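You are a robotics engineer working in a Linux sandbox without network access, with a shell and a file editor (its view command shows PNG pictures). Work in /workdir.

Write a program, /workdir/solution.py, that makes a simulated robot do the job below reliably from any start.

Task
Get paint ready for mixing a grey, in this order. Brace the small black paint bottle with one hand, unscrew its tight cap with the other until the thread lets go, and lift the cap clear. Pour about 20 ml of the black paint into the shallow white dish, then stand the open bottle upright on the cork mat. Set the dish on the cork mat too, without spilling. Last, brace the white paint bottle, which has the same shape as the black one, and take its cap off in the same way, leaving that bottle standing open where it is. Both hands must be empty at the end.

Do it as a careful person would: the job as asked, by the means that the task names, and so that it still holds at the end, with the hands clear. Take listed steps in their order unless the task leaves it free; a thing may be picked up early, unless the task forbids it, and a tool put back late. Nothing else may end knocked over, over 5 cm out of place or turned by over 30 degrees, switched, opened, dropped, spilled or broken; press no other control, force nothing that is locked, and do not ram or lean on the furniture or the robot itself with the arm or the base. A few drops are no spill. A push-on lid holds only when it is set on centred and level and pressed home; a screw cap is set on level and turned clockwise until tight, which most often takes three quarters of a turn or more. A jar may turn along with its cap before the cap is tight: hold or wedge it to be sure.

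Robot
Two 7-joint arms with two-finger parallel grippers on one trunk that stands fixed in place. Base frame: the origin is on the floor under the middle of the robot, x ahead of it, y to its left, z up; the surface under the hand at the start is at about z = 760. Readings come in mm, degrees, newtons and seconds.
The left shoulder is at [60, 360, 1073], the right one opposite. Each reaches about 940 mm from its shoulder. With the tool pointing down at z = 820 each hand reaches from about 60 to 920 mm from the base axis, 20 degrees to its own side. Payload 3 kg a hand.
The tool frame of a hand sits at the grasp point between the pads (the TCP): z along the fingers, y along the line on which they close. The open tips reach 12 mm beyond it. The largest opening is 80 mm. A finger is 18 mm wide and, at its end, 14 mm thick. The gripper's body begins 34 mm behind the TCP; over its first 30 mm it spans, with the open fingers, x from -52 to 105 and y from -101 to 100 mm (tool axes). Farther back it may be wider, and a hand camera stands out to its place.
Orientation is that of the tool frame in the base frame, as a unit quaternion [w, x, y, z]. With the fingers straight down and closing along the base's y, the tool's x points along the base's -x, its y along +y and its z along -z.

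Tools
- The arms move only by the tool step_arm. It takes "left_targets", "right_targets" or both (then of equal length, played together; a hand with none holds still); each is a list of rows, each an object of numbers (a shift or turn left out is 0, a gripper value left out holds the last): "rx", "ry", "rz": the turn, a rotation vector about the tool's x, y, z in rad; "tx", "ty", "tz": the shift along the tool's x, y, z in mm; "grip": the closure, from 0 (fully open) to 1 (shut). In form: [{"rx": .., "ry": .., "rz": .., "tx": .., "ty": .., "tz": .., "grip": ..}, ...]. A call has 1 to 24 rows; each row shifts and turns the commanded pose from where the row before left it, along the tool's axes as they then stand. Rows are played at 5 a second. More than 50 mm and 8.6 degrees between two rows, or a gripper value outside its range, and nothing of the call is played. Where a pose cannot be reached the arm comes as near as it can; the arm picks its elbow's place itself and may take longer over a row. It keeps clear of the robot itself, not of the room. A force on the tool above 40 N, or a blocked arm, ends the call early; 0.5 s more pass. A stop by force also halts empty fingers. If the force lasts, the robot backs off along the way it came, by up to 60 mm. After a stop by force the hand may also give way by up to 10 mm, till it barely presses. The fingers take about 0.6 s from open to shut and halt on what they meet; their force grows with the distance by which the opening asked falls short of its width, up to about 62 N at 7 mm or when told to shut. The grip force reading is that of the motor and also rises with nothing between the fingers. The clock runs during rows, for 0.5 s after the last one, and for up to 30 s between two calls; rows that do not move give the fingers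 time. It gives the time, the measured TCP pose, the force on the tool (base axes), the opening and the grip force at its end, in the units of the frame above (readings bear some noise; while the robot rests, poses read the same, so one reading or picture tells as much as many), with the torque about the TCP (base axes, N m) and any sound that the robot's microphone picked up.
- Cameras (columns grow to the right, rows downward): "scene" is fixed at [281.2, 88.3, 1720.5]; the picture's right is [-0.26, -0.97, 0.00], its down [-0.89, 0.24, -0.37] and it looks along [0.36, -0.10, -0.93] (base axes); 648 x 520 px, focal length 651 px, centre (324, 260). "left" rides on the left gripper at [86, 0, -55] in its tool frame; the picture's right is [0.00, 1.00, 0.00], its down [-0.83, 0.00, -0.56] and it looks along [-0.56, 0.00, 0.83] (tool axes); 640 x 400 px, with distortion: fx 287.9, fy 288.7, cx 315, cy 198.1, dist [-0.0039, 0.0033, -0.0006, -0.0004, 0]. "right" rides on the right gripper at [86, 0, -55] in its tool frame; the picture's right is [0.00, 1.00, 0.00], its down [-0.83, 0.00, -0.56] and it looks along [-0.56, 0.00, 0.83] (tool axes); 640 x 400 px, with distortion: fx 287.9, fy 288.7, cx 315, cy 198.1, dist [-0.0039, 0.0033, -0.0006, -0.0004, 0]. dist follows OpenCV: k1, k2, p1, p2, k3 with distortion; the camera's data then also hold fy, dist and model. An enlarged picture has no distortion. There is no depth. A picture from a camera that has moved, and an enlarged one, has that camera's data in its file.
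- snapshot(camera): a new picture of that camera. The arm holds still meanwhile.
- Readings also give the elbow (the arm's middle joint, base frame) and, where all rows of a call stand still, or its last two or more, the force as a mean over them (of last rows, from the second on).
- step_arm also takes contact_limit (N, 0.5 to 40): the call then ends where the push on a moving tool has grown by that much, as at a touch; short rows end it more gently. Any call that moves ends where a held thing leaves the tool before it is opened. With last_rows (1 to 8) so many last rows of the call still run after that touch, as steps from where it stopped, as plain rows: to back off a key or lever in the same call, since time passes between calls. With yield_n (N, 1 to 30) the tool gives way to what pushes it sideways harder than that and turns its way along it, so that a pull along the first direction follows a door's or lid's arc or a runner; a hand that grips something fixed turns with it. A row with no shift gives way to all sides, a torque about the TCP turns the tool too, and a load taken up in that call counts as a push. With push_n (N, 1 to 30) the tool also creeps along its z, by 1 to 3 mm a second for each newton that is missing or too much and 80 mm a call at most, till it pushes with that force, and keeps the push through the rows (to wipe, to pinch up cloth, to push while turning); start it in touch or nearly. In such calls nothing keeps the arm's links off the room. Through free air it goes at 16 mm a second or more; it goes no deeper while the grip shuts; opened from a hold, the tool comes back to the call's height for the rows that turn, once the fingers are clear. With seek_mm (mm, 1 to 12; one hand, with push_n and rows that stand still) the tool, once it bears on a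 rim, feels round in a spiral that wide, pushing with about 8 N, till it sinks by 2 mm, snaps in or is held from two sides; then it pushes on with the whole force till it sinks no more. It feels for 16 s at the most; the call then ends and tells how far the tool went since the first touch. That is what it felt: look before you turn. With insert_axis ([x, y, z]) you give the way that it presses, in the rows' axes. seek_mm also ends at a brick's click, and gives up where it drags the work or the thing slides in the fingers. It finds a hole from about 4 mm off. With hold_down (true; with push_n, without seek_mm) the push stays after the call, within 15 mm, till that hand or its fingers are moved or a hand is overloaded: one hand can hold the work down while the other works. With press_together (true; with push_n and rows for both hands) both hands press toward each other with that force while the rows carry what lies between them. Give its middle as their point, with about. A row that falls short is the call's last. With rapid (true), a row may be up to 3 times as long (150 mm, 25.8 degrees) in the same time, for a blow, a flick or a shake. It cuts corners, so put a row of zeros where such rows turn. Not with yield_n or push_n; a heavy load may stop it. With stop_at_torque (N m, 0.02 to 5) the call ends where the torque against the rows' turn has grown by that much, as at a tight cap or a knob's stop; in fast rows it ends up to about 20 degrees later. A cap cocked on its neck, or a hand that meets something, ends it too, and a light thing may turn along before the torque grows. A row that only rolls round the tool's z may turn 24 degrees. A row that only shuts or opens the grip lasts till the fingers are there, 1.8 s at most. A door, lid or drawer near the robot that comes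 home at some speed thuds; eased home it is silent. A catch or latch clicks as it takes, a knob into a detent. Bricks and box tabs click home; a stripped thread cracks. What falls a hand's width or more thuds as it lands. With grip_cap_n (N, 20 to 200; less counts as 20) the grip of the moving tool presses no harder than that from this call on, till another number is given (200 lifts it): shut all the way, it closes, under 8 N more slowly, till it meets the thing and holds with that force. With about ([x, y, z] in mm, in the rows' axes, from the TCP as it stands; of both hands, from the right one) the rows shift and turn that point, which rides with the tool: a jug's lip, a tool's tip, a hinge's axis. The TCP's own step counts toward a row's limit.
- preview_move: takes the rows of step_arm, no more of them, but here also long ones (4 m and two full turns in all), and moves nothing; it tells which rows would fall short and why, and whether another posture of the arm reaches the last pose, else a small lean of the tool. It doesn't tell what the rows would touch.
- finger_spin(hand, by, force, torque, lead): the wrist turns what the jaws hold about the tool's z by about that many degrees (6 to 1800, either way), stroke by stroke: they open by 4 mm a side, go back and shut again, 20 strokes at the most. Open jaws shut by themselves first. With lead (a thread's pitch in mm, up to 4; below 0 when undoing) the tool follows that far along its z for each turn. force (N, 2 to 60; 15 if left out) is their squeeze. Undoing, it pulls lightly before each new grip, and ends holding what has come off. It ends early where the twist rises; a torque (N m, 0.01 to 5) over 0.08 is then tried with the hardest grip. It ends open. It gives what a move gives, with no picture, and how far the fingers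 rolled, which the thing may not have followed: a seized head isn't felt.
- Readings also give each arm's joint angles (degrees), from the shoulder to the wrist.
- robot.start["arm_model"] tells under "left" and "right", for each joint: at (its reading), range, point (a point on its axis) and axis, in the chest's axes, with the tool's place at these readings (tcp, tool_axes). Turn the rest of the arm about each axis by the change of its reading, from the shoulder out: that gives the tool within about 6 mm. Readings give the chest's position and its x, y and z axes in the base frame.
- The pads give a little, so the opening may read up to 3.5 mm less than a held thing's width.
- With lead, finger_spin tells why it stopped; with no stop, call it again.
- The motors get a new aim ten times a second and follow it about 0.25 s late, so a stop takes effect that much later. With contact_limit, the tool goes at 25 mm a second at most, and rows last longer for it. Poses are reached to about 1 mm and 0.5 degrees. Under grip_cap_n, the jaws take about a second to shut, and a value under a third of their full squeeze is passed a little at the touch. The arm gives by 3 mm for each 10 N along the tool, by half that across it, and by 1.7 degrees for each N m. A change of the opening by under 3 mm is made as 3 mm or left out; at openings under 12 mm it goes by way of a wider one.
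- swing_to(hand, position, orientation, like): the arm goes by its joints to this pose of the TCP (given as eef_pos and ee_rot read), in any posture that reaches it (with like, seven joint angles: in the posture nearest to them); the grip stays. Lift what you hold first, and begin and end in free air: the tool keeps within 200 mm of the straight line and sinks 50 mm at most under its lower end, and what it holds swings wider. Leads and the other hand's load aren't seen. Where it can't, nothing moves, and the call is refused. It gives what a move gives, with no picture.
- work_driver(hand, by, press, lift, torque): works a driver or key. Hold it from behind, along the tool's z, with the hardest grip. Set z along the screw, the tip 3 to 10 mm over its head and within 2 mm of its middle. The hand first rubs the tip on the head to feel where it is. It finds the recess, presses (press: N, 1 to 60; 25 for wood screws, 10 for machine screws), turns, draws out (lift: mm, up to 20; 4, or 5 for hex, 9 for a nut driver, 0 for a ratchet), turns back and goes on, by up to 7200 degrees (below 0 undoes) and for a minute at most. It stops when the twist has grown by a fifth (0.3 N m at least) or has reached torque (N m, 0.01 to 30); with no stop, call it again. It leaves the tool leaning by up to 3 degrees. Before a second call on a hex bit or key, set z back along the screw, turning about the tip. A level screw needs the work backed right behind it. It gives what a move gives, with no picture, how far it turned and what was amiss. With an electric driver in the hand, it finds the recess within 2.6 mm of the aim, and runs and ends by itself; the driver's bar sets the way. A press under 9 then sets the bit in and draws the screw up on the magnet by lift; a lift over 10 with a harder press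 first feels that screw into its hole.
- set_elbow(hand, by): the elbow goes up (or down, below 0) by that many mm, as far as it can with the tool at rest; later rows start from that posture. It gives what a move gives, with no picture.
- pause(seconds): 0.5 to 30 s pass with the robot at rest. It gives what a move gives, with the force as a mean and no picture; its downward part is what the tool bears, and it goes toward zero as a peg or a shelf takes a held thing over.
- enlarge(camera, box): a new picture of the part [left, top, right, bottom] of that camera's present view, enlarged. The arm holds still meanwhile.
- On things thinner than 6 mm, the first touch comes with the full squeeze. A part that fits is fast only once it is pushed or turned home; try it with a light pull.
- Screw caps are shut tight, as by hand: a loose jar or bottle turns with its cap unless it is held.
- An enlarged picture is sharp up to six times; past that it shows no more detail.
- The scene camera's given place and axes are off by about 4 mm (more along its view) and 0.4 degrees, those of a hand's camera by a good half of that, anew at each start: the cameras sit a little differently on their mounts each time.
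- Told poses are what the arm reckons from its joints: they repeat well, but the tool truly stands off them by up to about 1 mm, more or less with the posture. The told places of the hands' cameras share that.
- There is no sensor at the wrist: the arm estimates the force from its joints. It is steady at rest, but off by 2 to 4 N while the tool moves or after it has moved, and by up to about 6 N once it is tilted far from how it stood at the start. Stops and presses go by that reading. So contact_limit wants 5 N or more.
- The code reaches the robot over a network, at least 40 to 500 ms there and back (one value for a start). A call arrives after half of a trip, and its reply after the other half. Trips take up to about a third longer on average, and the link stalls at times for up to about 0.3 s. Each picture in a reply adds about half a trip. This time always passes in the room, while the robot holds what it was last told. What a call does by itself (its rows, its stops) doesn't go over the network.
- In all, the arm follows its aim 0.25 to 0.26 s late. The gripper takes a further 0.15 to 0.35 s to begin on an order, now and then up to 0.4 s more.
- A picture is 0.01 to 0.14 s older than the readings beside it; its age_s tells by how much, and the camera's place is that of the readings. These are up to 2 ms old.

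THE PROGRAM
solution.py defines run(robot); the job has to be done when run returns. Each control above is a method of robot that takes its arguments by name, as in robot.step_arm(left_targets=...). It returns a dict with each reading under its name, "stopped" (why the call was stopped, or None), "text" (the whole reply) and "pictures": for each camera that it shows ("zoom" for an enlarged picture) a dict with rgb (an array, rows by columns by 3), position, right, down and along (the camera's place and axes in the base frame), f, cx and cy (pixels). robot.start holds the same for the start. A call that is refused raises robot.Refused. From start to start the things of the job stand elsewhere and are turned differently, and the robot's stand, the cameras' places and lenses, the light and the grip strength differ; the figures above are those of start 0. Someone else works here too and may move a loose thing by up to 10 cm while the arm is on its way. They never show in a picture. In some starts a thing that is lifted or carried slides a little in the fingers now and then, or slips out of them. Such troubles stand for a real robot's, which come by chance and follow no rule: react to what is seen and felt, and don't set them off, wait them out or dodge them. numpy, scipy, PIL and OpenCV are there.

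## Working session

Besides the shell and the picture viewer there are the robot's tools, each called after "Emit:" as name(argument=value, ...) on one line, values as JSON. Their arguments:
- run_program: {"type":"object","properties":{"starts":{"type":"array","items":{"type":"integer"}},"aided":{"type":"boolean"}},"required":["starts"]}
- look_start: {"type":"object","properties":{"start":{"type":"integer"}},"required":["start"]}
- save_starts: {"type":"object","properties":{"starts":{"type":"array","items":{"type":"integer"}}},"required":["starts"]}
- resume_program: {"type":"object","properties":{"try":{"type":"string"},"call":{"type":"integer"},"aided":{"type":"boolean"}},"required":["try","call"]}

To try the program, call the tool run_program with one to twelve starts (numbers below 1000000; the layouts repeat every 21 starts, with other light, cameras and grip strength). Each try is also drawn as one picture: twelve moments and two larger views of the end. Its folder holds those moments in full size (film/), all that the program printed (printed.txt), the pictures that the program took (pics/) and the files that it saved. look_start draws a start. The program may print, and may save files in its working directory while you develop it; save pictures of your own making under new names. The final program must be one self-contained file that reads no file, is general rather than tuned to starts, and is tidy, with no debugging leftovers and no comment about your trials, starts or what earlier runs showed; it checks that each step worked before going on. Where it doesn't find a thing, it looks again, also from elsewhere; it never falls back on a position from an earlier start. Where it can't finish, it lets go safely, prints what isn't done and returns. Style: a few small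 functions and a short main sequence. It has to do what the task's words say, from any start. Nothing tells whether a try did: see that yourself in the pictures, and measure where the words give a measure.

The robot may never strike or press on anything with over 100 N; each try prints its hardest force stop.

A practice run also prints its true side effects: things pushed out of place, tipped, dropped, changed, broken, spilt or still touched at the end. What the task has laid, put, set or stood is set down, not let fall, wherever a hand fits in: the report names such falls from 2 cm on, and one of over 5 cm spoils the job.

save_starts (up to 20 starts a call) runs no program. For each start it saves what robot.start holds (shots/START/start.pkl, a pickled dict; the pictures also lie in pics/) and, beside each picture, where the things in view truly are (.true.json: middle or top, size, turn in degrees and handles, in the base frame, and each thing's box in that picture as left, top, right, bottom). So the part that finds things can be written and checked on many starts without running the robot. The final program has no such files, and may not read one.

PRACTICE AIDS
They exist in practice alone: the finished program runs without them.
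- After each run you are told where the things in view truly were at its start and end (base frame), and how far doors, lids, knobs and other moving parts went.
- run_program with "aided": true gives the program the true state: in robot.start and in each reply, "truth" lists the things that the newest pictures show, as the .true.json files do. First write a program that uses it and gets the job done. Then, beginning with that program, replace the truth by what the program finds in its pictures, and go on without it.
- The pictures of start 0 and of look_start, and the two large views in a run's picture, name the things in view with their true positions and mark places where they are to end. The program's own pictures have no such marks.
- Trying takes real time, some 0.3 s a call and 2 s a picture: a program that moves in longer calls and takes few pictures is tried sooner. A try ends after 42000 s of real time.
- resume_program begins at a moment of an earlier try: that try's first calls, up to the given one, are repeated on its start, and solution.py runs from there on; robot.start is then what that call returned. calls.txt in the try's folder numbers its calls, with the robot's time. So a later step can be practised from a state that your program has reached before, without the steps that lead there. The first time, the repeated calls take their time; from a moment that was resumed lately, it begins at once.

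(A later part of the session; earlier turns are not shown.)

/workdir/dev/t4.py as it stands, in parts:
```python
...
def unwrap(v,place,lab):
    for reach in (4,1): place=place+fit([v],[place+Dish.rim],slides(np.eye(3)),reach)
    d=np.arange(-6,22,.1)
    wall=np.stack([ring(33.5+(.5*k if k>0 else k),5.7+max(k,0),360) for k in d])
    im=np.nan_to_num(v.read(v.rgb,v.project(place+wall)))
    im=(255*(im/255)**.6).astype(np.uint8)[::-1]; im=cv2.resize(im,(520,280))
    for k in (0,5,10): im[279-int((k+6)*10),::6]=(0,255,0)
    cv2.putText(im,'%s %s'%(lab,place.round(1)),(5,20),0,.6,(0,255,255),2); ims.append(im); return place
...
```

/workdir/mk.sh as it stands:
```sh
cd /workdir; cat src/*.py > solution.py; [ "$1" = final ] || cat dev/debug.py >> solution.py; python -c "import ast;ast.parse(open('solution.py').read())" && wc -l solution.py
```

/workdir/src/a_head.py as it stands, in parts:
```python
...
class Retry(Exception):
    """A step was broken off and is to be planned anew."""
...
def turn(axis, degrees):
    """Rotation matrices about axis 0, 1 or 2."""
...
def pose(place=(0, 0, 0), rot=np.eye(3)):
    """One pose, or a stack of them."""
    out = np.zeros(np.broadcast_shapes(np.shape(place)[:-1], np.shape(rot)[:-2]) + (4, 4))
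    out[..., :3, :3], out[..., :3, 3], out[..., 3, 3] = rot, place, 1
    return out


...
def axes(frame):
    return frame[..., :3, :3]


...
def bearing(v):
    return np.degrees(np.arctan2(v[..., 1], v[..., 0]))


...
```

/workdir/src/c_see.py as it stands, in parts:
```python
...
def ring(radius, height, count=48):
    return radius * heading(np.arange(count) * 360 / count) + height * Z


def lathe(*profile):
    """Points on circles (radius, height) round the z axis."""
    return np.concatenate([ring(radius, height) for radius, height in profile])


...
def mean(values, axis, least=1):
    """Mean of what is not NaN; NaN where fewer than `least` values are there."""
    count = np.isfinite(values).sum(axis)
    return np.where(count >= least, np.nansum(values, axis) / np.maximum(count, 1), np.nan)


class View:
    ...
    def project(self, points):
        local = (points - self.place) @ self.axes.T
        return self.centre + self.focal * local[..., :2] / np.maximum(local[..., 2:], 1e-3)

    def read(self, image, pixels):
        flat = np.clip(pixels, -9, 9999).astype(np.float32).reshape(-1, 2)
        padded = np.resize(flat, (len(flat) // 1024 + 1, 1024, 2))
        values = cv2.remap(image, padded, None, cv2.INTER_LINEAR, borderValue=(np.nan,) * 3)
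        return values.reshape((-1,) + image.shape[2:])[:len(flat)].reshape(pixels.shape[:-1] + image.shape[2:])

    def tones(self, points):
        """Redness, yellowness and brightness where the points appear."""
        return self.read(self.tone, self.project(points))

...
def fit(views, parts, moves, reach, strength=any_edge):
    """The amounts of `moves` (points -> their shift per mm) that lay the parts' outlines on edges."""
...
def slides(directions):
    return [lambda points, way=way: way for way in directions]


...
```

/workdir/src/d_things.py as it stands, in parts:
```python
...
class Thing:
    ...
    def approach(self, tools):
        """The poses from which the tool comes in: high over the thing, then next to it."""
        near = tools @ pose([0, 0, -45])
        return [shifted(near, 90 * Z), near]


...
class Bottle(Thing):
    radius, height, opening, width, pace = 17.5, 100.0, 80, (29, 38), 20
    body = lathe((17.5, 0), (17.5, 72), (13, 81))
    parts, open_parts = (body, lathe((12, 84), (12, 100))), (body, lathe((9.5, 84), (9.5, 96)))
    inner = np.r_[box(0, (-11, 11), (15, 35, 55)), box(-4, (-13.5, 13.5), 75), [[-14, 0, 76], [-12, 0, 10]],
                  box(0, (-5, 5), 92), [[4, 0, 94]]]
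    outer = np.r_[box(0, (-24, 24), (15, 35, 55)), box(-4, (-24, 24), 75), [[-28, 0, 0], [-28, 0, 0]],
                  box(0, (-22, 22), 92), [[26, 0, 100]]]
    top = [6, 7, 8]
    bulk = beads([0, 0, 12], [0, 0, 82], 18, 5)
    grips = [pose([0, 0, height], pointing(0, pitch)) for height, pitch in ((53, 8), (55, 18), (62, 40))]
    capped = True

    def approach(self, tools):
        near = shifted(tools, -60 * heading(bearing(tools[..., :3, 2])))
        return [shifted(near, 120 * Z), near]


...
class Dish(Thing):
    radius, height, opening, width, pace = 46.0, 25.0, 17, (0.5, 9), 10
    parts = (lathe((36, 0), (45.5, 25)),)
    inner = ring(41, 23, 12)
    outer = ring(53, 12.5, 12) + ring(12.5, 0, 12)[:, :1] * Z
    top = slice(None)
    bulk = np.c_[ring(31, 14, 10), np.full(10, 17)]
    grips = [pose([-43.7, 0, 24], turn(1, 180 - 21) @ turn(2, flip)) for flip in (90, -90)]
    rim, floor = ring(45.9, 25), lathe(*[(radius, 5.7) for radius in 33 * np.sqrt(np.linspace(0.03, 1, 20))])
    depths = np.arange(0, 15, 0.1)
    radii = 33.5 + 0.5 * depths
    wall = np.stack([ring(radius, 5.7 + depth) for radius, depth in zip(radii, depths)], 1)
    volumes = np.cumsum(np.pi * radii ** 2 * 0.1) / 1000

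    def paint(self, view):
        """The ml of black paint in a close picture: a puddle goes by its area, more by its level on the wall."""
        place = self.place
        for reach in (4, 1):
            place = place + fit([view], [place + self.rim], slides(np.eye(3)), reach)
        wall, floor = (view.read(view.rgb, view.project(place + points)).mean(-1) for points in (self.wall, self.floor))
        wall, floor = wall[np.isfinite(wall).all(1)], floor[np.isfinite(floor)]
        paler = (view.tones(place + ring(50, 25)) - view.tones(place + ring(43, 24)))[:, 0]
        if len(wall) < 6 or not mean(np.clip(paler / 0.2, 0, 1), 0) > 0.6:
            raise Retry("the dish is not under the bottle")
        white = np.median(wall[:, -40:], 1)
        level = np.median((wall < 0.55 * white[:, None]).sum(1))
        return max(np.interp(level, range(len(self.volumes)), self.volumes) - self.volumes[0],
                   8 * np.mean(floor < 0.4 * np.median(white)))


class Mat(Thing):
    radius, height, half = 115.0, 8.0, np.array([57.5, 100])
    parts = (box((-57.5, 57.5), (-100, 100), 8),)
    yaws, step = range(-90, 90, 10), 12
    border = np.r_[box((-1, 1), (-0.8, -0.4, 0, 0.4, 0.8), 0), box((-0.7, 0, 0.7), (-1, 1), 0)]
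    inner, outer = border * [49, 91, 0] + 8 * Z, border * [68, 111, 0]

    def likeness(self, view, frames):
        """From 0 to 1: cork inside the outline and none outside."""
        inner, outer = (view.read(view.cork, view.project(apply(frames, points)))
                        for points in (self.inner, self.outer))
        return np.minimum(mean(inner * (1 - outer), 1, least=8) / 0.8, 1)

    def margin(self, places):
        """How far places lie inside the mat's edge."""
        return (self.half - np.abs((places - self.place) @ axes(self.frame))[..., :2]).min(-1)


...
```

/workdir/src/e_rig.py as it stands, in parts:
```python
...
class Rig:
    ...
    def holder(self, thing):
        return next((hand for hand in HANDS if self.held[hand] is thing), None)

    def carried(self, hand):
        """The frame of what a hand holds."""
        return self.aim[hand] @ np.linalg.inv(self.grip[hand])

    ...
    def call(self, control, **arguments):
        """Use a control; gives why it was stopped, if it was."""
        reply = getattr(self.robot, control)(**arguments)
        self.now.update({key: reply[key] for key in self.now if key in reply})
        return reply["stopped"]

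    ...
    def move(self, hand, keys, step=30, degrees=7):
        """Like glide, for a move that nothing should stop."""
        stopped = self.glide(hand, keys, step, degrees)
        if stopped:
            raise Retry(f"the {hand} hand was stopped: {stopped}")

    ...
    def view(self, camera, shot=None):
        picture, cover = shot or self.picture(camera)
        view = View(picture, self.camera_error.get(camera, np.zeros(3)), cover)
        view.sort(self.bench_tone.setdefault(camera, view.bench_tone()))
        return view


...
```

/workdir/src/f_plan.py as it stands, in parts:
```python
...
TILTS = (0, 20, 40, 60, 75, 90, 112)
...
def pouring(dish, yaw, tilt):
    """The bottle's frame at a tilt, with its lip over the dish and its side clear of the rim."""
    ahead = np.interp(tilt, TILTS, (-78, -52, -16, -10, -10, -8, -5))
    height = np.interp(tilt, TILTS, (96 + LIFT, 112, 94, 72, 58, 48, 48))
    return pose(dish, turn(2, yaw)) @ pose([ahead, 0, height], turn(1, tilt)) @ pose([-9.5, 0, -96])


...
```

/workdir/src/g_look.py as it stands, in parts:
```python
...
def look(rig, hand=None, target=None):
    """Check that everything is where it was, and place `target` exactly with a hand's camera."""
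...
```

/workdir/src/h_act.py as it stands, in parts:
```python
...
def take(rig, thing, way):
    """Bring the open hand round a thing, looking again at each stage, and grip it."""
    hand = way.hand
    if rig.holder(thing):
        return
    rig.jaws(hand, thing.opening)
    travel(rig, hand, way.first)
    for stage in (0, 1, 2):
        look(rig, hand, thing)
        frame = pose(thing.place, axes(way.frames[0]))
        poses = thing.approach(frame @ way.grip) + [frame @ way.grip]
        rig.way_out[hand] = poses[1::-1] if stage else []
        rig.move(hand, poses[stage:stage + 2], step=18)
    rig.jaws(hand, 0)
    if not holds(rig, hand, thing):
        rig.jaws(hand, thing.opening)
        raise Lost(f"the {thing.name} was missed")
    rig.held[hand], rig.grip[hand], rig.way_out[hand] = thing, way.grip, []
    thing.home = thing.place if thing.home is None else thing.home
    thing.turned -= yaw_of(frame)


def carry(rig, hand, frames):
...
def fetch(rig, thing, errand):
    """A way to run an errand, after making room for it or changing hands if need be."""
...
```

```bash
cd /workdir; python - <<'E'
def sub(fn,a,b):
    s=open(fn).read(); assert a in s,(fn,a); open(fn,'w').write(s.replace(a,b,1))
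s=open('src/d_things.py').read()
i=s.index('    grips = [pose([-43.7'); j=s.index('class Mat')
s=s[:i]+'''    grips = [pose([-44.6, 0, 25], turn(1, 180 - 27) @ turn(2, flip)) for flip in (90, -90)]
    rim, floor = ring(45.9, 25), lathe(*[(radius, 5.7) for radius in 33 * np.sqrt(np.linspace(0.03, 1, 20))])
    depths = np.arange(0, 15, 0.1)
    wall = np.stack([ring(33.5 + depth / 2, 5.7 + depth, 96) for depth in depths], 1)

    def paint(self, view):
        """The ml of black paint in a close picture: a puddle goes by its area, more by its level on the wall."""
        place = self.place
        for reach in (4, 1):
            place = place + fit([view], [place + self.rim], slides(np.eye(3)), reach)
        wall, floor = (view.read(view.rgb, view.project(place + points)).mean(-1) for points in (self.wall, self.floor))
        wall, floor = wall[np.isfinite(wall).all(1)], floor[np.isfinite(floor)]
        paler = (view.tones(place + ring(50, 25)) - view.tones(place + ring(43, 24)))[:, 0]
        if len(wall) < 12 or not mean(np.clip(paler / 0.2, 0, 1), 0) > 0.6:
            raise Retry("the dish is not under the bottle")
        white = np.median(wall[:, -40:], 1)
        shade = np.median(wall / white[:, None], 0)
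        if shade.min() > 0.55:
            return 10 * np.mean(floor < 0.45 * np.median(white))
        edge = ndimage.gaussian_filter1d(shade, 3, order=1)[:-15].argmax()
        depth = self.depths[edge] + (-0.45 if shade[edge + 10] > 0.86 else 1.0)  # at rest it creeps up the wall
        self.note = (self.depths[edge], shade[edge + 10], np.median(white))
        return np.pi * (33.5 + depth / 4) ** 2 * depth / 1000


'''+s[j:]
open('src/d_things.py','w').write(s)
sub('src/d_things.py','    capped = True\n','    capped, poured_at = True, 40.0\n')
sub('src/h_act.py','''    for stage in (0, 1, 2):
        look(rig, hand, thing)
        frame = pose(thing.place, axes(way.frames[0]))
        poses = thing.approach(frame @ way.grip) + [frame @ way.grip]
        rig.way_out[hand] = poses[1::-1] if stage else []
        rig.move(hand, poses[stage:stage + 2], step=18)
''','''    for stage in (0, 1):
        look(rig, hand, thing)
        frame = pose(thing.place, axes(way.frames[0]))
        poses = thing.approach(frame @ way.grip) + [frame @ way.grip]
        rig.way_out[hand] = poses[stage::-1]
        rig.move(hand, poses[stage:stage + 2], step=18)
    look(rig)
''')
E
cat > src/i_pour.py <<'E'


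# ---------------------------------------------------------------- pouring

WANTED = 20.0
ML_PER_DEGREE = 2.6  # the most that a degree of tilt can pour from a bottle of this size


def lean(rig, way, tilts):
    """Take the bottle through tilts over the dish, swivelling as its way was planned."""
    yaws = np.unwrap([bearing(frame[:3, 1]) - 90 for frame in way.frames[-len(TILTS):]], period=360)
    carry(rig, way.hand, [pouring(rig.dish.place, np.interp(tilt, TILTS, yaws), tilt) for tilt in tilts])


def gauge(rig, way, tilt, wait=2.5):
    """The ml of paint in the dish after the bottle has been held at a tilt."""
    lean(rig, way, [tilt])
    rig.call("pause", seconds=wait)
    return rig.dish.paint(rig.view(way.hand))


def pour(rig):
    """Tilt the bottle a little further each time, never so far that too much could run out."""
    way, bottle = fetch(rig, rig.black, to_pour), rig.black
    take(rig, bottle, way)
    carry(rig, way.hand, way.frames[1:1 - len(TILTS)])
    look(rig)
    try:
        lean(rig, way, [20, 40])
        look(rig, way.hand, rig.dish)
        amount = gauge(rig, way, max(bottle.poured_at - 20, 45), wait=0.5)
        while amount < WANTED - 1 and bottle.poured_at < TILTS[-1]:
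            bottle.poured_at += min((WANTED + 0.5 - amount) / ML_PER_DEGREE, 5)
            amount = gauge(rig, way, bottle.poured_at)
            if amount > 5:
                amount = gauge(rig, way, bottle.poured_at - 20)
    finally:
        if rig.holder(bottle):
            now = np.degrees(np.arccos(np.clip(rig.carried(way.hand)[2, 2], -1, 1)))
            lean(rig, way, [tilt for tilt in TILTS[::-1] if tilt <= now])
    if amount < WANTED - 4:
        print(f"The bottle gave only {amount:.0f} ml.")
E
sed -i 's/^_wrap("gauge".*/_wrap("gauge", lambda o, rig, w, t: "%.2f ml tilt %.1f %s" % (o, t, _r(rig.dish.__dict__.pop("note", []), 2)))/' dev/debug.py; bash mk.sh
```

```text
1254 solution.py
```

Emit:
run_program(starts=[0,1,2,3,4,5])

```text
start 0: the program ran to its end; ended at 406 s after 191 calls; force stops 0; side effects: none; picture: runs/012_start0/film.png
truly, at the start (base frame, mm): black paint bottle middle [657.0, 270.0, 808.0], turned 141.0 degrees; paint dish middle [598.0, 156.0, 773.0], turned 6.0 degrees; cork piercing mat top [745.0, -35.0, 768.0], turned 90.0 degrees; white paint bottle middle [579.0, -191.0, 808.0], turned 122.0 degrees; lid middle [657.0, 270.0, 852.0], turned 141.0 degrees; lid middle [579.0, -191.0, 852.0], turned 122.0 degrees; black lacing cord middle [710.0, 296.0, 761.0]; mask cut-out middle [745.0, 395.0, 761.0], turned -180.0 degrees; awl middle [767.0, 258.0, 767.0], turned -93.0 degrees; punch lever middle [743.0, 130.0, 826.0], turned to -0.0 degrees (shut 0.0, open 24.0); lid middle [871.0, -136.0, 818.0], turned -120.0 degrees; cork piercing mat middle [745.0, -35.0, 764.0], turned 90.0 degrees; rinse jar middle [869.0, 435.0, 813.0], turned 90.0 degrees; blank tag middle [785.0, -350.0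, 761.0], turned 90.0 degrees; medium jar middle [871.0, -136.0, 790.0], turned -120.0 degrees; lever punch middle [752.0, 130.0, 782.0], turned 90.0 degrees
truly, at the end (base frame, mm): black paint bottle middle [734.0, -98.0, 816.0], turned 98.0 degrees; paint dish middle [745.0, -7.0, 781.0], turned 5.0 degrees; cork piercing mat top [745.0, -35.0, 768.0], turned 90.0 degrees; white paint bottle middle [579.0, -191.0, 808.0], turned 123.0 degrees; lid middle [546.0, 345.0, 768.0], turned 69.0 degrees; marker pen cap middle [492.0, 738.0, 877.0], turned 90.0 degrees; marker pen cap middle [477.0, 752.0, 877.0], turned 90.0 degrees; masking tape middle [640.0, -560.0, 773.0], turned 90.0 degrees; lid middle [634.0, -283.0, 768.0], turned 75.0 degrees; marker pen middle [492.0, 738.0, 827.0], turned 90.0 degrees; water spray middle [750.0, -620.0, 873.0], turned -90.0 degrees; marker pen middle [477.0, 752.0, 827.0], turned 90.0 degrees; sponge middle [750.0, -500.0, 776.0]; black lacing cord middle [710.0, 296.0, 761.0]; mask cut-out middle [745.0, 395.0, 761.0], turned -180.0 degrees
truly, parts that move: punch lever turns from 0 (shut) to 24 (open) degrees: -0 at the start, -0 to -0 on the way, -0 at the end; binder clip handle turns from 0 (shut) to 32 (open) degrees: -0 at the start, -0 to -0 on the way, -0 at the end; water spray trigger turns from 0 (shut) to 20 (open) degrees: -0 at the start, -0 to -0 on the way, -0 at the end; punch pin slides from 0 (shut) to 6 (open) mm: -0 at the start, -0 to -0 on the way, -0 at the end
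calls 191 time 406.2

start 1: the program ran to its end; ended at 544 s after 257 calls; force stops 0; side effects: none; picture: runs/012_start1/film.png
truly, at the start (base frame, mm): black paint bottle middle [598.0, -86.0, 808.0], turned -137.0 degrees; paint dish middle [468.0, -205.0, 773.0], turned -63.0 degrees; cork piercing mat top [745.0, -85.0, 768.0], turned 90.0 degrees; white paint bottle middle [458.0, -42.0, 808.0], turned 64.0 degrees; lid middle [458.0, -42.0, 852.0], turned 64.0 degrees; lid middle [598.0, -86.0, 852.0], turned -137.0 degrees; punch lever middle [743.0, 80.0, 826.0], turned to -0.0 degrees (shut 0.0, open 24.0); water spray trigger middle [750.0, -639.0, 940.0], turned to -0.0 degrees (shut 0.0, open 20.0); lever punch middle [752.0, 80.0, 782.0], turned 90.0 degrees; black lacing cord middle [710.0, 245.0, 761.0]; cork piercing mat middle [745.0, -85.0, 764.0], turned 90.0 degrees; awl middle [768.0, 208.0, 767.0], turned -93.0 degrees; masking tape middle [640.0, -610.0, 773.0], turned 90.0 degrees; blank tag middle [785.0, -400.0, 761.0], turned 90.0 degrees
truly, at the end (base frame, mm): black paint bottle middle [732.0, -156.0, 816.0], turned -156.0 degrees; paint dish middle [743.0, -48.0, 781.0], turned -39.0 degrees; cork piercing mat top [745.0, -85.0, 768.0], turned 90.0 degrees; white paint bottle middle [459.0, -42.0, 808.0], turned 64.0 degrees; marker pen cap middle [492.0, 688.0, 877.0], turned 90.0 degrees; marker pen cap middle [477.0, 702.0, 877.0], turned 90.0 degrees; water spray trigger middle [750.0, -639.0, 940.0], turned to -0.0 degrees (shut 0.0, open 20.0); marker pen middle [492.0, 688.0, 827.0], turned 90.0 degrees; lid middle [584.0, 276.0, 768.0], turned 36.0 degrees; marker pen middle [477.0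, 702.0, 827.0], turned 90.0 degrees; masking tape middle [640.0, -610.0, 773.0], turned 90.0 degrees; pen pot middle [500.0, 710.0, 809.0], turned 90.0 degrees; ball of twine middle [630.0, 700.0, 795.0], turned 90.0 degrees
truly, parts that move: punch lever turns from 0 (shut) to 24 (open) degrees: -0 at the start, -0 to -0 on the way, -0 at the end; water spray trigger turns from 0 (shut) to 20 (open) degrees: -0 at the start, -0 to -0 on the way, -0 at the end; binder clip handle turns from 0 (shut) to 32 (open) degrees: -0 at the start, -0 to -0 on the way, -0 at the end; punch pin slides from 0 (shut) to 6 (open) mm: -0 at the start, -0 to -0 on the way, -0 at the end
Could not yet pour the black paint: there is no way to carry the black bottle
Could not yet pour the black paint: the dish moved
calls 257 time 543.9

start 2: the program ran to its end; ended at 365 s after 221 calls; force stops 0; side effects: none; picture: runs/012_start2/film.png
truly, at the start (base frame, mm): black paint bottle middle [590.0, 173.0, 808.0], turned 128.0 degrees; paint dish middle [399.0, -150.0, 773.0], turned 87.0 degrees; cork piercing mat top [695.0, -135.0, 768.0], turned 90.0 degrees; white paint bottle middle [578.0, -272.0, 808.0], turned 59.0 degrees; lid middle [578.0, -272.0, 852.0], turned 59.0 degrees; lid middle [590.0, 173.0, 852.0], turned 128.0 degrees; punch lever middle [693.0, 30.0, 826.0], turned to -0.0 degrees (shut 0.0, open 24.0); black lacing cord middle [660.0, 195.0, 761.0]; awl middle [718.0, 158.0, 767.0], turned -93.0 degrees; lid middle [821.0, -237.0, 818.0], turned -120.0 degrees; mask cut-out middle [695.0, 295.0, 761.0], turned -180.0 degrees; lever punch middle [702.0, 30.0, 782.0], turned 90.0 degrees; punch pin middle [743.0, 30.0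, 787.0], slid to -0.0 (shut 0.0, open 6.0); cork piercing mat middle [695.0, -135.0, 764.0], turned 90.0 degrees; blank tag middle [735.0, -450.0, 761.0], turned 90.0 degrees; medium jar middle [821.0, -237.0, 790.0], turned -120.0 degrees
truly, at the end (base frame, mm): black paint bottle middle [696.0, -193.0, 816.0], turned 94.0 degrees; paint dish middle [694.0, -105.0, 781.0], turned 88.0 degrees; cork piercing mat top [695.0, -135.0, 768.0], turned 90.0 degrees; white paint bottle middle [577.0, -272.0, 808.0], turned 62.0 degrees; marker pen cap middle [442.0, 638.0, 877.0], turned 90.0 degrees; marker pen cap middle [427.0, 652.0, 877.0], turned 90.0 degrees; lid middle [546.0, -425.0, 768.0], turned 9.0 degrees; marker pen middle [442.0, 638.0, 827.0], turned 90.0 degrees; marker pen middle [427.0, 652.0, 827.0], turned 90.0 degrees; pen pot middle [450.0, 660.0, 809.0], turned 90.0 degrees; ball of twine middle [580.0, 650.0, 795.0], turned 90.0 degrees; masking tape middle [590.0, -660.0, 773.0], turned 90.0 degrees; sponge middle [700.0, -600.0, 776.0]; mask cut-out middle [695.0, 295.0, 761.0], turned -180.0 degrees; blank tag middle [735.0, -450.0, 761.0], turned 90.0 degrees
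truly, parts that move: punch lever turns from 0 (shut) to 24 (open) degrees: -0 at the start, -0 to -0 on the way, -0 at the end; punch pin slides from 0 (shut) to 6 (open) mm: -0 at the start, -0 to -0 on the way, -0 at the end; binder clip handle turns from 0 (shut) to 32 (open) degrees: -0 at the start, -0 to -0 on the way, -0 at the end; water spray trigger turns from 0 (shut) to 20 (open) degrees: -0 at the start, -0 to -0 on the way, -0 at the end
calls 221 time 364.9

start 3: the program ran to its end; ended at 389 s after 219 calls; force stops 0; side effects: none; picture: runs/012_start3/film.png
truly, at the start (base frame, mm): black paint bottle middle [396.0, 264.0, 808.0], turned 161.0 degrees; paint dish middle [403.0, 179.0, 773.0], turned -179.0 degrees; cork piercing mat top [695.0, -85.0, 768.0], turned 90.0 degrees; white paint bottle middle [602.0, -242.0, 808.0], turned 104.0 degrees; lid middle [396.0, 264.0, 852.0], turned 161.0 degrees; lid middle [602.0, -242.0, 852.0], turned 104.0 degrees; lid middle [821.0, -187.0, 818.0], turned -120.0 degrees; cork piercing mat middle [695.0, -85.0, 764.0], turned 90.0 degrees; medium jar middle [821.0, -187.0, 790.0], turned -120.0 degrees; black lacing cord middle [660.0, 245.0, 761.0]; blank tag middle [735.0, -400.0, 761.0], turned 90.0 degrees; mask cut-out middle [695.0, 345.0, 761.0], turned -180.0 degrees; shallow paint pot middle [857.0, -219.0, 768.0], turned 90.0 degrees; awl middle [718.0, 208.0, 767.0], turned -93.0 degrees; brick stencil middle [863.0, -158.0, 760.0], its own corners [[916.0, -211.0, 760.0], [937.0, -160.0, 760.0], [810.0, -106.0, 760.0], [789.0, -157.0, 760.0]], 100% lying open; punch lever middle [693.0, 80.0, 826.0], turned to -0.0 degrees (shut 0.0, open 24.0)
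truly, at the end (base frame, mm): black paint bottle middle [681.0, -24.0, 816.0], turned 132.0 degrees; paint dish middle [695.0, -117.0, 781.0], turned 173.0 degrees; cork piercing mat top [695.0, -85.0, 768.0], turned 90.0 degrees; white paint bottle middle [602.0, -242.0, 808.0], turned 106.0 degrees; marker pen cap middle [442.0, 688.0, 877.0], turned 90.0 degrees; marker pen cap middle [427.0, 702.0, 877.0], turned 90.0 degrees; marker pen middle [442.0, 688.0, 827.0], turned 90.0 degrees; masking tape middle [590.0, -610.0, 773.0], turned 90.0 degrees; marker pen middle [427.0, 702.0, 827.0], turned 90.0 degrees; lid middle [680.0, -337.0, 768.0], turned 57.0 degrees; pen pot middle [450.0, 710.0, 809.0], turned 90.0 degrees; sponge middle [700.0, -550.0, 776.0]; mask cut-out middle [695.0, 345.0, 761.0], turned -180.0 degrees; water spray middle [700.0, -670.0, 873.0], turned -90.0 degrees; ball of twine middle [580.0, 700.0, 795.0], turned 90.0 degrees; black lacing cord middle [660.0, 245.0, 761.0]
truly, parts that move: punch lever turns from 0 (shut) to 24 (open) degrees: -0 at the start, -0 to -0 on the way, -0 at the end; punch pin slides from 0 (shut) to 6 (open) mm: -0 at the start, -0 to -0 on the way, -0 at the end; binder clip handle turns from 0 (shut) to 32 (open) degrees: -0 at the start, -0 to -0 on the way, -0 at the end; water spray trigger turns from 0 (shut) to 20 (open) degrees: -0 at the start, -0 to -0 on the way, -0 at the end
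calls 219 time 389.0

start 4: the program ran to its end; ended at 311 s after 196 calls; force stops 0; side effects: none; picture: runs/012_start4/film.png
truly, at the start (base frame, mm): black paint bottle middle [399.0, 246.0, 808.0], turned 83.0 degrees; paint dish middle [467.0, 103.0, 773.0], turned -83.0 degrees; cork piercing mat top [695.0, -35.0, 768.0], turned 90.0 degrees; white paint bottle middle [399.0, -30.0, 808.0], turned 117.0 degrees; lid middle [399.0, -30.0, 852.0], turned 117.0 degrees; lid middle [399.0, 246.0, 852.0], turned 83.0 degrees; black lacing cord middle [660.0, 295.0, 761.0]; mask cut-out middle [695.0, 395.0, 761.0], turned -180.0 degrees; punch lever middle [693.0, 130.0, 826.0], turned to -0.0 degrees (shut 0.0, open 24.0); awl middle [718.0, 258.0, 767.0], turned -93.0 degrees; cork piercing mat middle [695.0, -35.0, 764.0], turned 90.0 degrees
truly, at the end (base frame, mm): black paint bottle middle [683.0, -102.0, 816.0], turned 143.0 degrees; paint dish middle [692.0, 0.0, 781.0], turned -85.0 degrees; cork piercing mat top [695.0, -35.0, 768.0], turned 90.0 degrees; white paint bottle middle [398.0, -31.0, 808.0], turned 117.0 degrees; masking tape middle [590.0, -560.0, 773.0], turned 90.0 degrees; marker pen cap middle [442.0, 738.0, 877.0], turned 90.0 degrees; marker pen cap middle [427.0, 752.0, 877.0], turned 90.0 degrees; water spray middle [700.0, -620.0, 873.0], turned -90.0 degrees; sponge middle [700.0, -500.0, 776.0]; mask cut-out middle [695.0, 395.0, 761.0], turned -180.0 degrees; black lacing cord middle [660.0, 295.0, 761.0]; marker pen middle [442.0, 738.0, 827.0], turned 90.0 degrees; lid middle [399.0, 184.0, 768.0], turned 19.0 degrees; marker pen middle [427.0, 752.0, 827.0], turned 90.0 degrees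; binder clip handle middle [758.0, -437.0, 775.0], turned to -0.0 degrees (shut 0.0, open 32.0)
truly, parts that move: punch lever turns from 0 (shut) to 24 (open) degrees: -0 at the start, -0 to -0 on the way, -0 at the end; binder clip handle turns from 0 (shut) to 32 (open) degrees: -0 at the start, -0 to -0 on the way, -0 at the end; water spray trigger turns from 0 (shut) to 20 (open) degrees: -0 at the start, -0 to -0 on the way, -0 at the end; punch pin slides from 0 (shut) to 6 (open) mm: -0 at the start, -0 to -0 on the way, -0 at the end
calls 196 time 311.4

start 5: the program ran to its end; ended at 331 s after 188 calls; force stops 0; side effects: none; picture: runs/012_start5/film.png
truly, at the start (base frame, mm): black paint bottle middle [571.0, -43.0, 808.0], turned 119.0 degrees; paint dish middle [535.0, 270.0, 773.0], turned -52.0 degrees; cork piercing mat top [745.0, -35.0, 768.0], turned 90.0 degrees; white paint bottle middle [571.0, -210.0, 808.0], turned 167.0 degrees; lid middle [571.0, -210.0, 852.0], turned 167.0 degrees; lid middle [571.0, -43.0, 852.0], turned 119.0 degrees; punch lever middle [743.0, 130.0, 826.0], turned to -0.0 degrees (shut 0.0, open 24.0); black lacing cord middle [710.0, 296.0, 761.0]; awl middle [767.0, 258.0, 767.0], turned -93.0 degrees; lever punch middle [752.0, 130.0, 782.0], turned 90.0 degrees; punch pin middle [793.0, 130.0, 787.0], slid to -0.0 (shut 0.0, open 6.0); blank tag middle [785.0, -350.0, 761.0], turned 90.0 degrees; mask cut-out middle [745.0, 395.0, 761.0], turned -180.0 degrees; water spray trigger middle [750.0, -589.0, 940.0], turned to -0.0 degrees (shut 0.0, open 20.0); masking tape middle [640.0, -560.0, 773.0], turned 90.0 degrees; sponge middle [750.0, -500.0, 776.0]
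truly, at the end (base frame, mm): black paint bottle middle [734.0, 34.0, 816.0], turned 163.0 degrees; paint dish middle [742.0, -60.0, 781.0], turned -120.0 degrees; cork piercing mat top [745.0, -35.0, 768.0], turned 90.0 degrees; white paint bottle middle [571.0, -210.0, 808.0], turned 167.0 degrees; lid middle [579.0, -369.0, 768.0], turned 57.0 degrees; marker pen cap middle [492.0, 738.0, 877.0], turned 90.0 degrees; marker pen cap middle [477.0, 752.0, 877.0], turned 90.0 degrees; masking tape middle [640.0, -560.0, 773.0], turned 90.0 degrees; marker pen middle [492.0, 738.0, 827.0], turned 90.0 degrees; water spray middle [750.0, -620.0, 873.0], turned -90.0 degrees; marker pen middle [477.0, 752.0, 827.0], turned 90.0 degrees; sponge middle [750.0, -500.0, 776.0]
truly, parts that move: punch lever turns from 0 (shut) to 24 (open) degrees: -0 at the start, -0 to -0 on the way, -0 at the end; punch pin slides from 0 (shut) to 6 (open) mm: -0 at the start, -0 to -0 on the way, -0 at the end; water spray trigger turns from 0 (shut) to 20 (open) degrees: -0 at the start, -0 to -0 on the way, -0 at the end; binder clip handle turns from 0 (shut) to 32 (open) degrees: -0 at the start, -0 to -0 on the way, -0 at the end
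calls 188 time 330.7
```

```bash
cd /workdir/runs; for s in 0 1 2 3 4 5; do echo "== $s"; grep gauge 012_start$s/log.txt | awk '$4>0.3 || 0 {printf "%s %s@%s %s%s%s | ", $1,$4,$7,$8,$9,$10}'; echo; done; grep -v "step_arm\|swing_to\|gauge\| take \| lower\|let_go" 012_start1/log.txt | cut -c1-230
```

```text
== 0
[103 6.71@90.0 []cpu0.1 | [106 7.87@70.0 []cpu0.1 | [109 19.38@94.9 [4.1,0.76,64.89] | [112 20.19@74.9 [4.3,0.81,127.51] | 
== 1
[153 6.77@90.0 []cpu0.1 | [156 9.15@70.0 [1.5,0.81,88.56] | [159 12.99@94.4 [2.5,0.67,71.3] | [162 16.15@74.4 [3.3,0.77,85.84] | [165 19.38@96.0 [4.1,0.81,67.31] | [168 20.40@76.0 [5.8,0.89,91.48] | 
== 2
[125 0.44@80.0 []cpu0.1 | [128 1.97@85.0 []cpu0.1 | [131 14.96@90.0 [3.0,0.74,54.64] | [134 13.78@70.0 [2.7,0.78,144.1] | [137 19.38@92.6 [4.1,0.78,51.44] | [140 21.02@72.6 [4.5,0.8,112.42] | 
== 3
[120 5.64@90.0 []cpu0.1 | [123 9.53@70.0 [1.6,0.77,64.91] | [126 12.60@94.2 [2.4,0.67,40.97] | [129 16.55@74.2 [3.4,0.79,56.88] | [132 20.19@95.7 [4.3,0.8,47.43] | [135 25.19@75.7 [5.5,0.85,50.06] | 
== 4
[99 7.25@90.0 []cpu0.1 | [102 6.52@70.0 [0.8,0.72,109.29] | [105 16.55@95.0 [3.4,0.75,80.02] | [108 20.60@75.0 [4.4,0.81,111.06] | 
== 5
[91 1.19@75.0 []cpu0.1 | [94 2.60@80.0 []cpu0.0 | [97 1.02@85.0 []cpu0.1 | [100 10.29@90.0 [1.8,0.66,52.92] | [103 10.67@70.0 [1.9,0.77,129.92] | [106 16.95@93.8 [3.5,0.68,52.8] | [109 21.02@73.8 [4.5,0.83,114.8] | 
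[0 0s] RECOVER Lost 
[17 26s] survey {'bl': [599.4, -87.4, 760.0], 'wh': [459.2, -43.2, 760.0], 'di': [469.6, -206.2, 760.0], 'co': [746.6, -86.5, 760.0]} cpu 3.4
[17 26s] plan_uncapping black bottle ('right pitch 8 cost 1076 [[599.0, -87.0, 760.0, 70.0]]', 'left pitch 60 cost 965 [[599.0, -87.0, 844.0, -155.0], [599.0, -87.0, 844.0, -65.0], [599.0, -87.0, 874.0, -65.0], [630.0, -3.0, 884.0
[23 38s] look  black bottle {'bl': [599.2, -85.5, 760.0], 'wh': [459.2, -43.2, 760.0], 'di': [469.6, -206.2, 760.0], 'co': [746.6, -86.5, 760.0]} cpu 0.1
[27 43s] look  black bottle {'bl': [600.2, -84.5, 760.0], 'wh': [459.2, -43.2, 760.0], 'di': [469.6, -206.2, 760.0], 'co': [746.6, -86.5, 760.0]} cpu 0.1
[31 46s] look {'bl': [600.2, -84.5, 760.0], 'wh': [459.2, -43.2, 760.0], 'di': [469.6, -206.2, 760.0], 'co': [746.6, -86.5, 760.0]} cpu 0.1
[53 102s] unscrew cap    cpu 0.1
[53 102s] plan cap to_side (260, 'left pitch 60 cost 436 [[631.0, 0.0, 884.0, -110.0], [631.0, 0.0, 884.0, -110.0], [551.0, 84.0, 831.0, -110.0], [526.0, 116.0, 778.0, -113.0], [526.0, 116.0, 760.0, -113.0]]') cpu 0.6
[59 117s] plan black bottle to_pour (0, None) cpu 1.0
[59 117s] plan black bottle to_pour (0, None) cpu 1.1
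[59 117s] plan black bottle to_middle (126, 'right pitch 8 cost 1213 [[600.0, -84.0, 760.0, 70.0], [600.0, -84.0, 778.0, 70.0], [590.0, -83.0, 778.0, 78.0], [579.0, -81.0, 778.0, 85.0], [579.0, -81.0, 760.0, 85.0]]') cpu 0.6
[59 117s] plan black bottle to_pour (1, 'right pitch 18 cost 2633 [[579.0, -81.0, 760.0, 140.0], [579.0, -81.0, 778.0, 140.0], [547.0, -179.0, 778.0, 138.0], [557.0, -212.0, 778.0, 176.0], [557.0, -212.0, 778.0, 176.0]]') cpu 2.7
[59 117s] plan black bottle to_pour (1, 'right pitch 18 cost 2979 [[585.0, -11.0, 760.0, 110.0], [585.0, -11.0, 778.0, 110.0], [590.0, -135.0, 778.0, 157.0], [549.0, -242.0, 778.0, 156.0], [549.0, -242.0, 778.0, 156.0]]') cpu 1.9
[59 117s] plan black bottle to_pour (1, 'right pitch 18 cost 2492 [[596.0, -140.0, 760.0, 140.0], [596.0, -140.0, 778.0, 140.0], [562.0, -166.0, 778.0, 167.0], [557.0, -214.0, 778.0, 175.0], [557.0, -214.0, 778.0, 175.0]]') cpu 3.
[59 117s] plan black bottle to_pour (0, None) cpu 2.1
[59 117s] plan black bottle to_pour (1, 'right pitch 18 cost 3840 [[532.0, 35.0, 760.0, -50.0], [532.0, 35.0, 885.0, -50.0], [532.0, -55.0, 885.0, -105.0], [533.0, -146.0, 885.0, -137.0], [533.0, -146.0, 778.0, -137.0]]') cpu 1.3
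[59 117s] plan black bottle to_pour (3, 'right pitch 18 cost 2077 [[511.0, -84.0, 760.0, 140.0], [511.0, -84.0, 778.0, 140.0], [534.0, -149.0, 778.0, 172.0], [557.0, -215.0, 778.0, 174.0], [557.0, -215.0, 778.0, 174.0]]') cpu 2.0
[59 117s] plan black bottle to_pour (1, 'right pitch 8 cost 3017 [[643.0, 19.0, 760.0, 70.0], [643.0, 19.0, 778.0, 70.0], [579.0, -131.0, 778.0, 74.0], [515.0, -281.0, 778.0, 122.0], [515.0, -281.0, 778.0, 122.0]]') cpu 1.4
[59 117s] plan black bottle to_pour (0, None) cpu 2.7
[59 117s] RECOVER Stuck there is no way to carry the black bottle
[64 148s] plan black bottle to_pour (0, None) cpu 2.6
[64 148s] plan black bottle to_pour (0, None) cpu 2.3
[64 148s] plan black bottle to_middle (96, 'right pitch 40 cost 1348 [[600.0, -84.0, 760.0, 100.0], [600.0, -84.0, 778.0, 100.0], [593.0, -83.0, 778.0, 95.0], [585.0, -81.0, 778.0, 89.0], [585.0, -81.0, 760.0, 89.0]]') cpu 1.2
[64 148s] plan black bottle to_pour (1, 'right pitch 18 cost 2505 [[585.0, -81.0, 760.0, 130.0], [585.0, -81.0, 778.0, 130.0], [550.0, -155.0, 778.0, 144.0], [554.0, -228.0, 778.0, 166.0], [554.0, -228.0, 778.0, 166.0]]') cpu 2.5
[64 148s] plan black bottle to_pour (1, 'right pitch 18 cost 3516 [[555.0, -13.0, 760.0, 110.0], [555.0, -13.0, 778.0, 110.0], [554.0, -123.0, 778.0, 155.0], [553.0, -234.0, 778.0, 162.0], [553.0, -234.0, 778.0, 162.0]]') cpu 1.8
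[64 148s] plan black bottle to_pour (3, 'right pitch 18 cost 3782 [[506.0, -107.0, 760.0, 140.0], [506.0, -107.0, 778.0, 140.0], [514.0, -64.0, 778.0, 164.0], [557.0, -208.0, 778.0, 179.0], [557.0, -208.0, 778.0, 179.0]]') cpu 1.8
[64 148s] plan black bottle to_pour (0, None) cpu 2.1
[64 148s] plan black bottle to_pour (0, None) cpu 1.9
[64 148s] plan black bottle to_pour (0, None) cpu 2.8
[64 148s] plan black bottle to_pour (1, 'right pitch 18 cost 2750 [[645.0, -70.0, 760.0, 90.0], [645.0, -70.0, 778.0, 90.0], [600.0, -147.0, 778.0, 107.0], [555.0, -224.0, 778.0, 168.0], [555.0, -224.0, 778.0, 168.0]]') cpu 2.0
[64 148s] plan black bottle to_pour (0, None) cpu 1.1
[64 148s] plan dish to_middle (49, 'right pitch 63 cost 1845 [[470.0, -206.0, 760.0, -160.0], [470.0, -206.0, 778.0, -160.0], [459.0, -220.0, 778.0, -161.0], [502.0, -227.0, 778.0, 150.0], [502.0, -227.0, 760.0, 150.0]]') cpu 0.7
[64 148s] plan black bottle to_pour (1, 'right pitch 18 cost 2709 [[600.0, -84.0, 760.0, 130.0], [600.0, -84.0, 778.0, 130.0], [594.0, -166.0, 778.0, 157.0], [587.0, -248.0, 778.0, 166.0], [587.0, -248.0, 778.0, 166.0]]') cpu 2.1
[64 148s] plan black bottle to_pour (0, None) cpu 1.8
[64 148s] plan black bottle to_pour (0, None) cpu 1.5
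[64 148s] plan black bottle to_pour (0, None) cpu 2.8
[64 148s] plan black bottle to_pour (0, None) cpu 1.6
[64 148s] plan black bottle to_pour (0, None) cpu 1.5
[64 148s] plan dish to_middle (51, 'left pitch 63 cost 1753 [[470.0, -206.0, 760.0, 10.0], [470.0, -206.0, 778.0, 10.0], [488.0, -203.0, 778.0, 23.0], [496.0, -199.0, 778.0, 23.0], [496.0, -199.0, 760.0, 23.0]]') cpu 0.7
[70 185s] look  dish {'bl': [600.3, -84.2, 760.0], 'wh': [459.2, -43.2, 760.0], 'di': [467.5, -205.9, 760.0], 'co': [746.6, -86.5, 760.0]} cpu 0.1
[74 189s] RECOVER Retry the dish moved
[77 198s] plan black bottle to_pour (0, None) cpu 2.6
[77 198s] plan black bottle to_pour (0, None) cpu 2.5
[77 198s] plan black bottle to_middle (94, 'right pitch 40 cost 1294 [[600.0, -84.0, 760.0, 130.0], [600.0, -84.0, 778.0, 130.0], [591.0, -46.0, 778.0, 131.0], [582.0, -8.0, 778.0, 132.0], [582.0, -8.0, 760.0, 132.0]]') cpu 1.2
[77 198s] plan black bottle to_pour (0, None) cpu 1.8
[77 198s] plan black bottle to_pour (0, None) cpu 2.5
[77 198s] plan black bottle to_pour (1, 'right pitch 18 cost 3397 [[520.0, -115.0, 760.0, 150.0], [520.0, -115.0, 885.0, 150.0], [471.0, -156.0, 885.0, 178.0], [553.0, -176.0, 885.0, -116.0], [553.0, -176.0, 778.0, -116.0]]') cpu 
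[77 198s] plan black bottle to_pour (1, 'right pitch 18 cost 4229 [[634.0, -44.0, 760.0, 100.0], [634.0, -44.0, 885.0, 100.0], [617.0, -159.0, 885.0, 140.0], [600.0, -275.0, 885.0, 167.0], [600.0, -275.0, 778.0, 167.0]]') cpu 2.0
[77 198s] plan black bottle to_pour (1, 'left pitch 8 cost 2411 [[558.0, -164.0, 760.0, 10.0], [558.0, -164.0, 778.0, 10.0], [473.0, -181.0, 778.0, -5.0], [428.0, -248.0, 778.0, -5.0], [428.0, -248.0, 778.0, -5.0]]') cpu 2.0
[77 198s] plan black bottle to_pour (0, None) cpu 1.9
[77 198s] plan black bottle to_pour (3, 'right pitch 18 cost 3384 [[621.0, 57.0, 760.0, -40.0], [621.0, 57.0, 885.0, -40.0], [533.0, -98.0, 885.0, -115.0], [550.0, -174.0, 885.0, -113.0], [550.0, -174.0, 778.0, -113.0]]') cpu 1.3
[77 198s] plan black bottle to_pour (1, 'right pitch 18 cost 3721 [[626.0, -196.0, 760.0, -10.0], [626.0, -196.0, 885.0, -10.0], [597.0, -190.0, 885.0, -61.0], [567.0, -184.0, 885.0, -126.0], [567.0, -184.0, 778.0, -126.0]]') cpu 
[77 198s] plan dish to_middle (63, 'right pitch 63 cost 1811 [[515.0, -255.0, 760.0, 140.0], [515.0, -255.0, 778.0, 140.0], [520.0, -226.0, 778.0, 140.0], [525.0, -198.0, 778.0, 155.0], [525.0, -198.0, 760.0, 155.0]]') cpu 0.7
[77 198s] plan black bottle to_pour (1, 'right pitch 18 cost 2356 [[600.0, -84.0, 760.0, 90.0], [600.0, -84.0, 778.0, 90.0], [586.0, -113.0, 778.0, 141.0], [606.0, -231.0, 778.0, 158.0], [606.0, -231.0, 778.0, 158.0]]') cpu 1.8
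[77 198s] plan black bottle to_pour (0, None) cpu 2.5
[77 198s] plan black bottle to_pour (0, None) cpu 1.9
[77 198s] plan black bottle to_pour (0, None) cpu 1.7
[77 198s] plan black bottle to_pour (1, 'right pitch 18 cost 1813 [[600.0, -84.0, 760.0, 120.0], [600.0, -84.0, 778.0, 120.0], [573.0, -119.0, 778.0, 120.0], [607.0, -65.0, 778.0, 123.0], [607.0, -65.0, 778.0, 123.0]]') cpu 1.6
[77 198s] plan black bottle to_pour (0, None) cpu 1.5
[77 198s] plan dish to_middle (50, 'right pitch 63 cost 1751 [[515.0, -255.0, 760.0, 110.0], [515.0, -255.0, 778.0, 110.0], [499.0, -222.0, 778.0, 119.0], [482.0, -189.0, 778.0, 120.0], [482.0, -189.0, 760.0, 120.0]]') cpu 0.7
[82 233s] look  dish {'bl': [600.3, -84.2, 760.0], 'wh': [459.2, -43.2, 760.0], 'di': [515.1, -254.3, 760.0], 'co': [746.6, -86.5, 760.0]} cpu 0.1
[86 237s] look  dish {'bl': [600.3, -84.2, 760.0], 'wh': [459.2, -43.2, 760.0], 'di': [514.7, -254.4, 760.0], 'co': [746.6, -86.5, 760.0]} cpu 0.1
[90 240s] look {'bl': [600.3, -84.2, 760.0], 'wh': [459.2, -43.2, 760.0], 'di': [514.7, -254.4, 760.0], 'co': [746.6, -86.5, 760.0]} cpu 0.1
[96 257s] plan black bottle to_pour (1, 'right pitch 18 cost 3390 [[600.0, -84.0, 760.0, 90.0], [600.0, -84.0, 778.0, 90.0], [582.0, -152.0, 778.0, 104.0], [565.0, -220.0, 778.0, 160.0], [565.0, -220.0, 778.0, 160.0]]') cpu 2.2
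[103 268s] look  black bottle {'bl': [600.3, -88.7, 760.0], 'wh': [459.2, -43.2, 760.0], 'di': [482.5, -189.5, 760.0], 'co': [746.6, -86.5, 760.0]} cpu 0.1
[107 272s] look  black bottle {'bl': [600.6, -88.4, 760.0], 'wh': [459.2, -43.2, 760.0], 'di': [482.5, -189.5, 760.0], 'co': [746.6, -86.5, 760.0]} cpu 0.1
[111 276s] look {'bl': [600.6, -88.4, 760.0], 'wh': [459.2, -43.2, 760.0], 'di': [482.5, -189.5, 760.0], 'co': [746.6, -86.5, 760.0]} cpu 0.1
[116 284s] look {'bl': [600.6, -88.4, 760.0], 'wh': [459.2, -43.2, 760.0], 'di': [482.5, -189.5, 760.0], 'co': [746.6, -86.5, 760.0]} cpu 0.1
[120 289s] look  dish {'bl': [600.6, -88.4, 760.0], 'wh': [459.2, -43.2, 760.0], 'di': [482.7, -191.2, 760.0], 'co': [746.6, -86.5, 760.0]} cpu 0.1
[169 379s] plan black bottle to_mat (3, 'right pitch 18 cost 2099 [[565.0, -221.0, 778.0, 160.0], [565.0, -221.0, 778.0, 160.0], [638.0, -111.0, 778.0, 119.0], [732.0, -156.0, 778.0, 70.0], [732.0, -156.0, 768.0, 70.0]]') cpu 0.3
[173 384s] look {'bl': [600.6, -88.4, 760.0], 'wh': [459.2, -43.2, 760.0], 'di': [482.7, -191.2, 760.0], 'co': [746.6, -86.5, 760.0]} cpu 0.1
[180 401s] plan dish to_mat (22, 'left pitch 63 cost 1203 [[483.0, -191.0, 760.0, 20.0], [483.0, -191.0, 778.0, 20.0], [613.0, -120.0, 778.0, 31.0], [743.0, -49.0, 778.0, 32.0], [743.0, -49.0, 768.0, 32.0]]') cpu 1.6
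[185 407s] look  dish {'bl': [732.0, -155.9, 768.0], 'wh': [459.2, -43.2, 760.0], 'di': [480.6, -191.3, 760.0], 'co': [746.6, -86.5, 760.0]} cpu 0.1
[189 411s] look  dish {'bl': [732.0, -155.9, 768.0], 'wh': [459.2, -43.2, 760.0], 'di': [480.7, -191.0, 760.0], 'co': [746.6, -86.5, 760.0]} cpu 0.1
[193 414s] look {'bl': [732.0, -155.9, 768.0], 'wh': [459.2, -43.2, 760.0], 'di': [480.7, -191.0, 760.0], 'co': [746.6, -86.5, 760.0]} cpu 0.1
[199 426s] look {'bl': [732.0, -155.9, 768.0], 'wh': [459.2, -43.2, 760.0], 'di': [480.7, -191.0, 760.0], 'co': [746.6, -86.5, 760.0]} cpu 0.1
[205 440s] plan_uncapping white bottle ('right pitch 8 cost 989 [[459.0, -43.0, 760.0, 110.0]]', 'left pitch 60 cost 1338 [[459.0, -43.0, 844.0, -120.0], [459.0, -43.0, 844.0, -60.0], [459.0, -43.0, 874.0, -60.0], [428.0, 41.0, 88
[210 446s] look  white bottle {'bl': [732.0, -155.9, 768.0], 'wh': [459.6, -42.2, 760.0], 'di': [742.8, -48.9, 768.0], 'co': [746.6, -86.5, 760.0]} cpu 0.1
[214 450s] look  white bottle {'bl': [732.0, -155.9, 768.0], 'wh': [459.5, -41.9, 760.0], 'di': [742.8, -48.9, 768.0], 'co': [746.6, -86.5, 760.0]} cpu 0.1
[218 453s] look {'bl': [732.0, -155.9, 768.0], 'wh': [459.5, -41.9, 760.0], 'di': [742.8, -48.9, 768.0], 'co': [746.6, -86.5, 760.0]} cpu 0.1
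[248 520s] unscrew cap    cpu 0.1
[248 520s] plan cap to_side (334, 'left pitch 60 cost 721 [[429.0, 43.0, 884.0, -90.0], [429.0, 43.0, 884.0, -90.0], [506.0, 159.0, 831.0, -91.0], [584.0, 276.0, 778.0, -92.0], [584.0, 276.0, 760.0, -92.0]]') cpu 0.6
```

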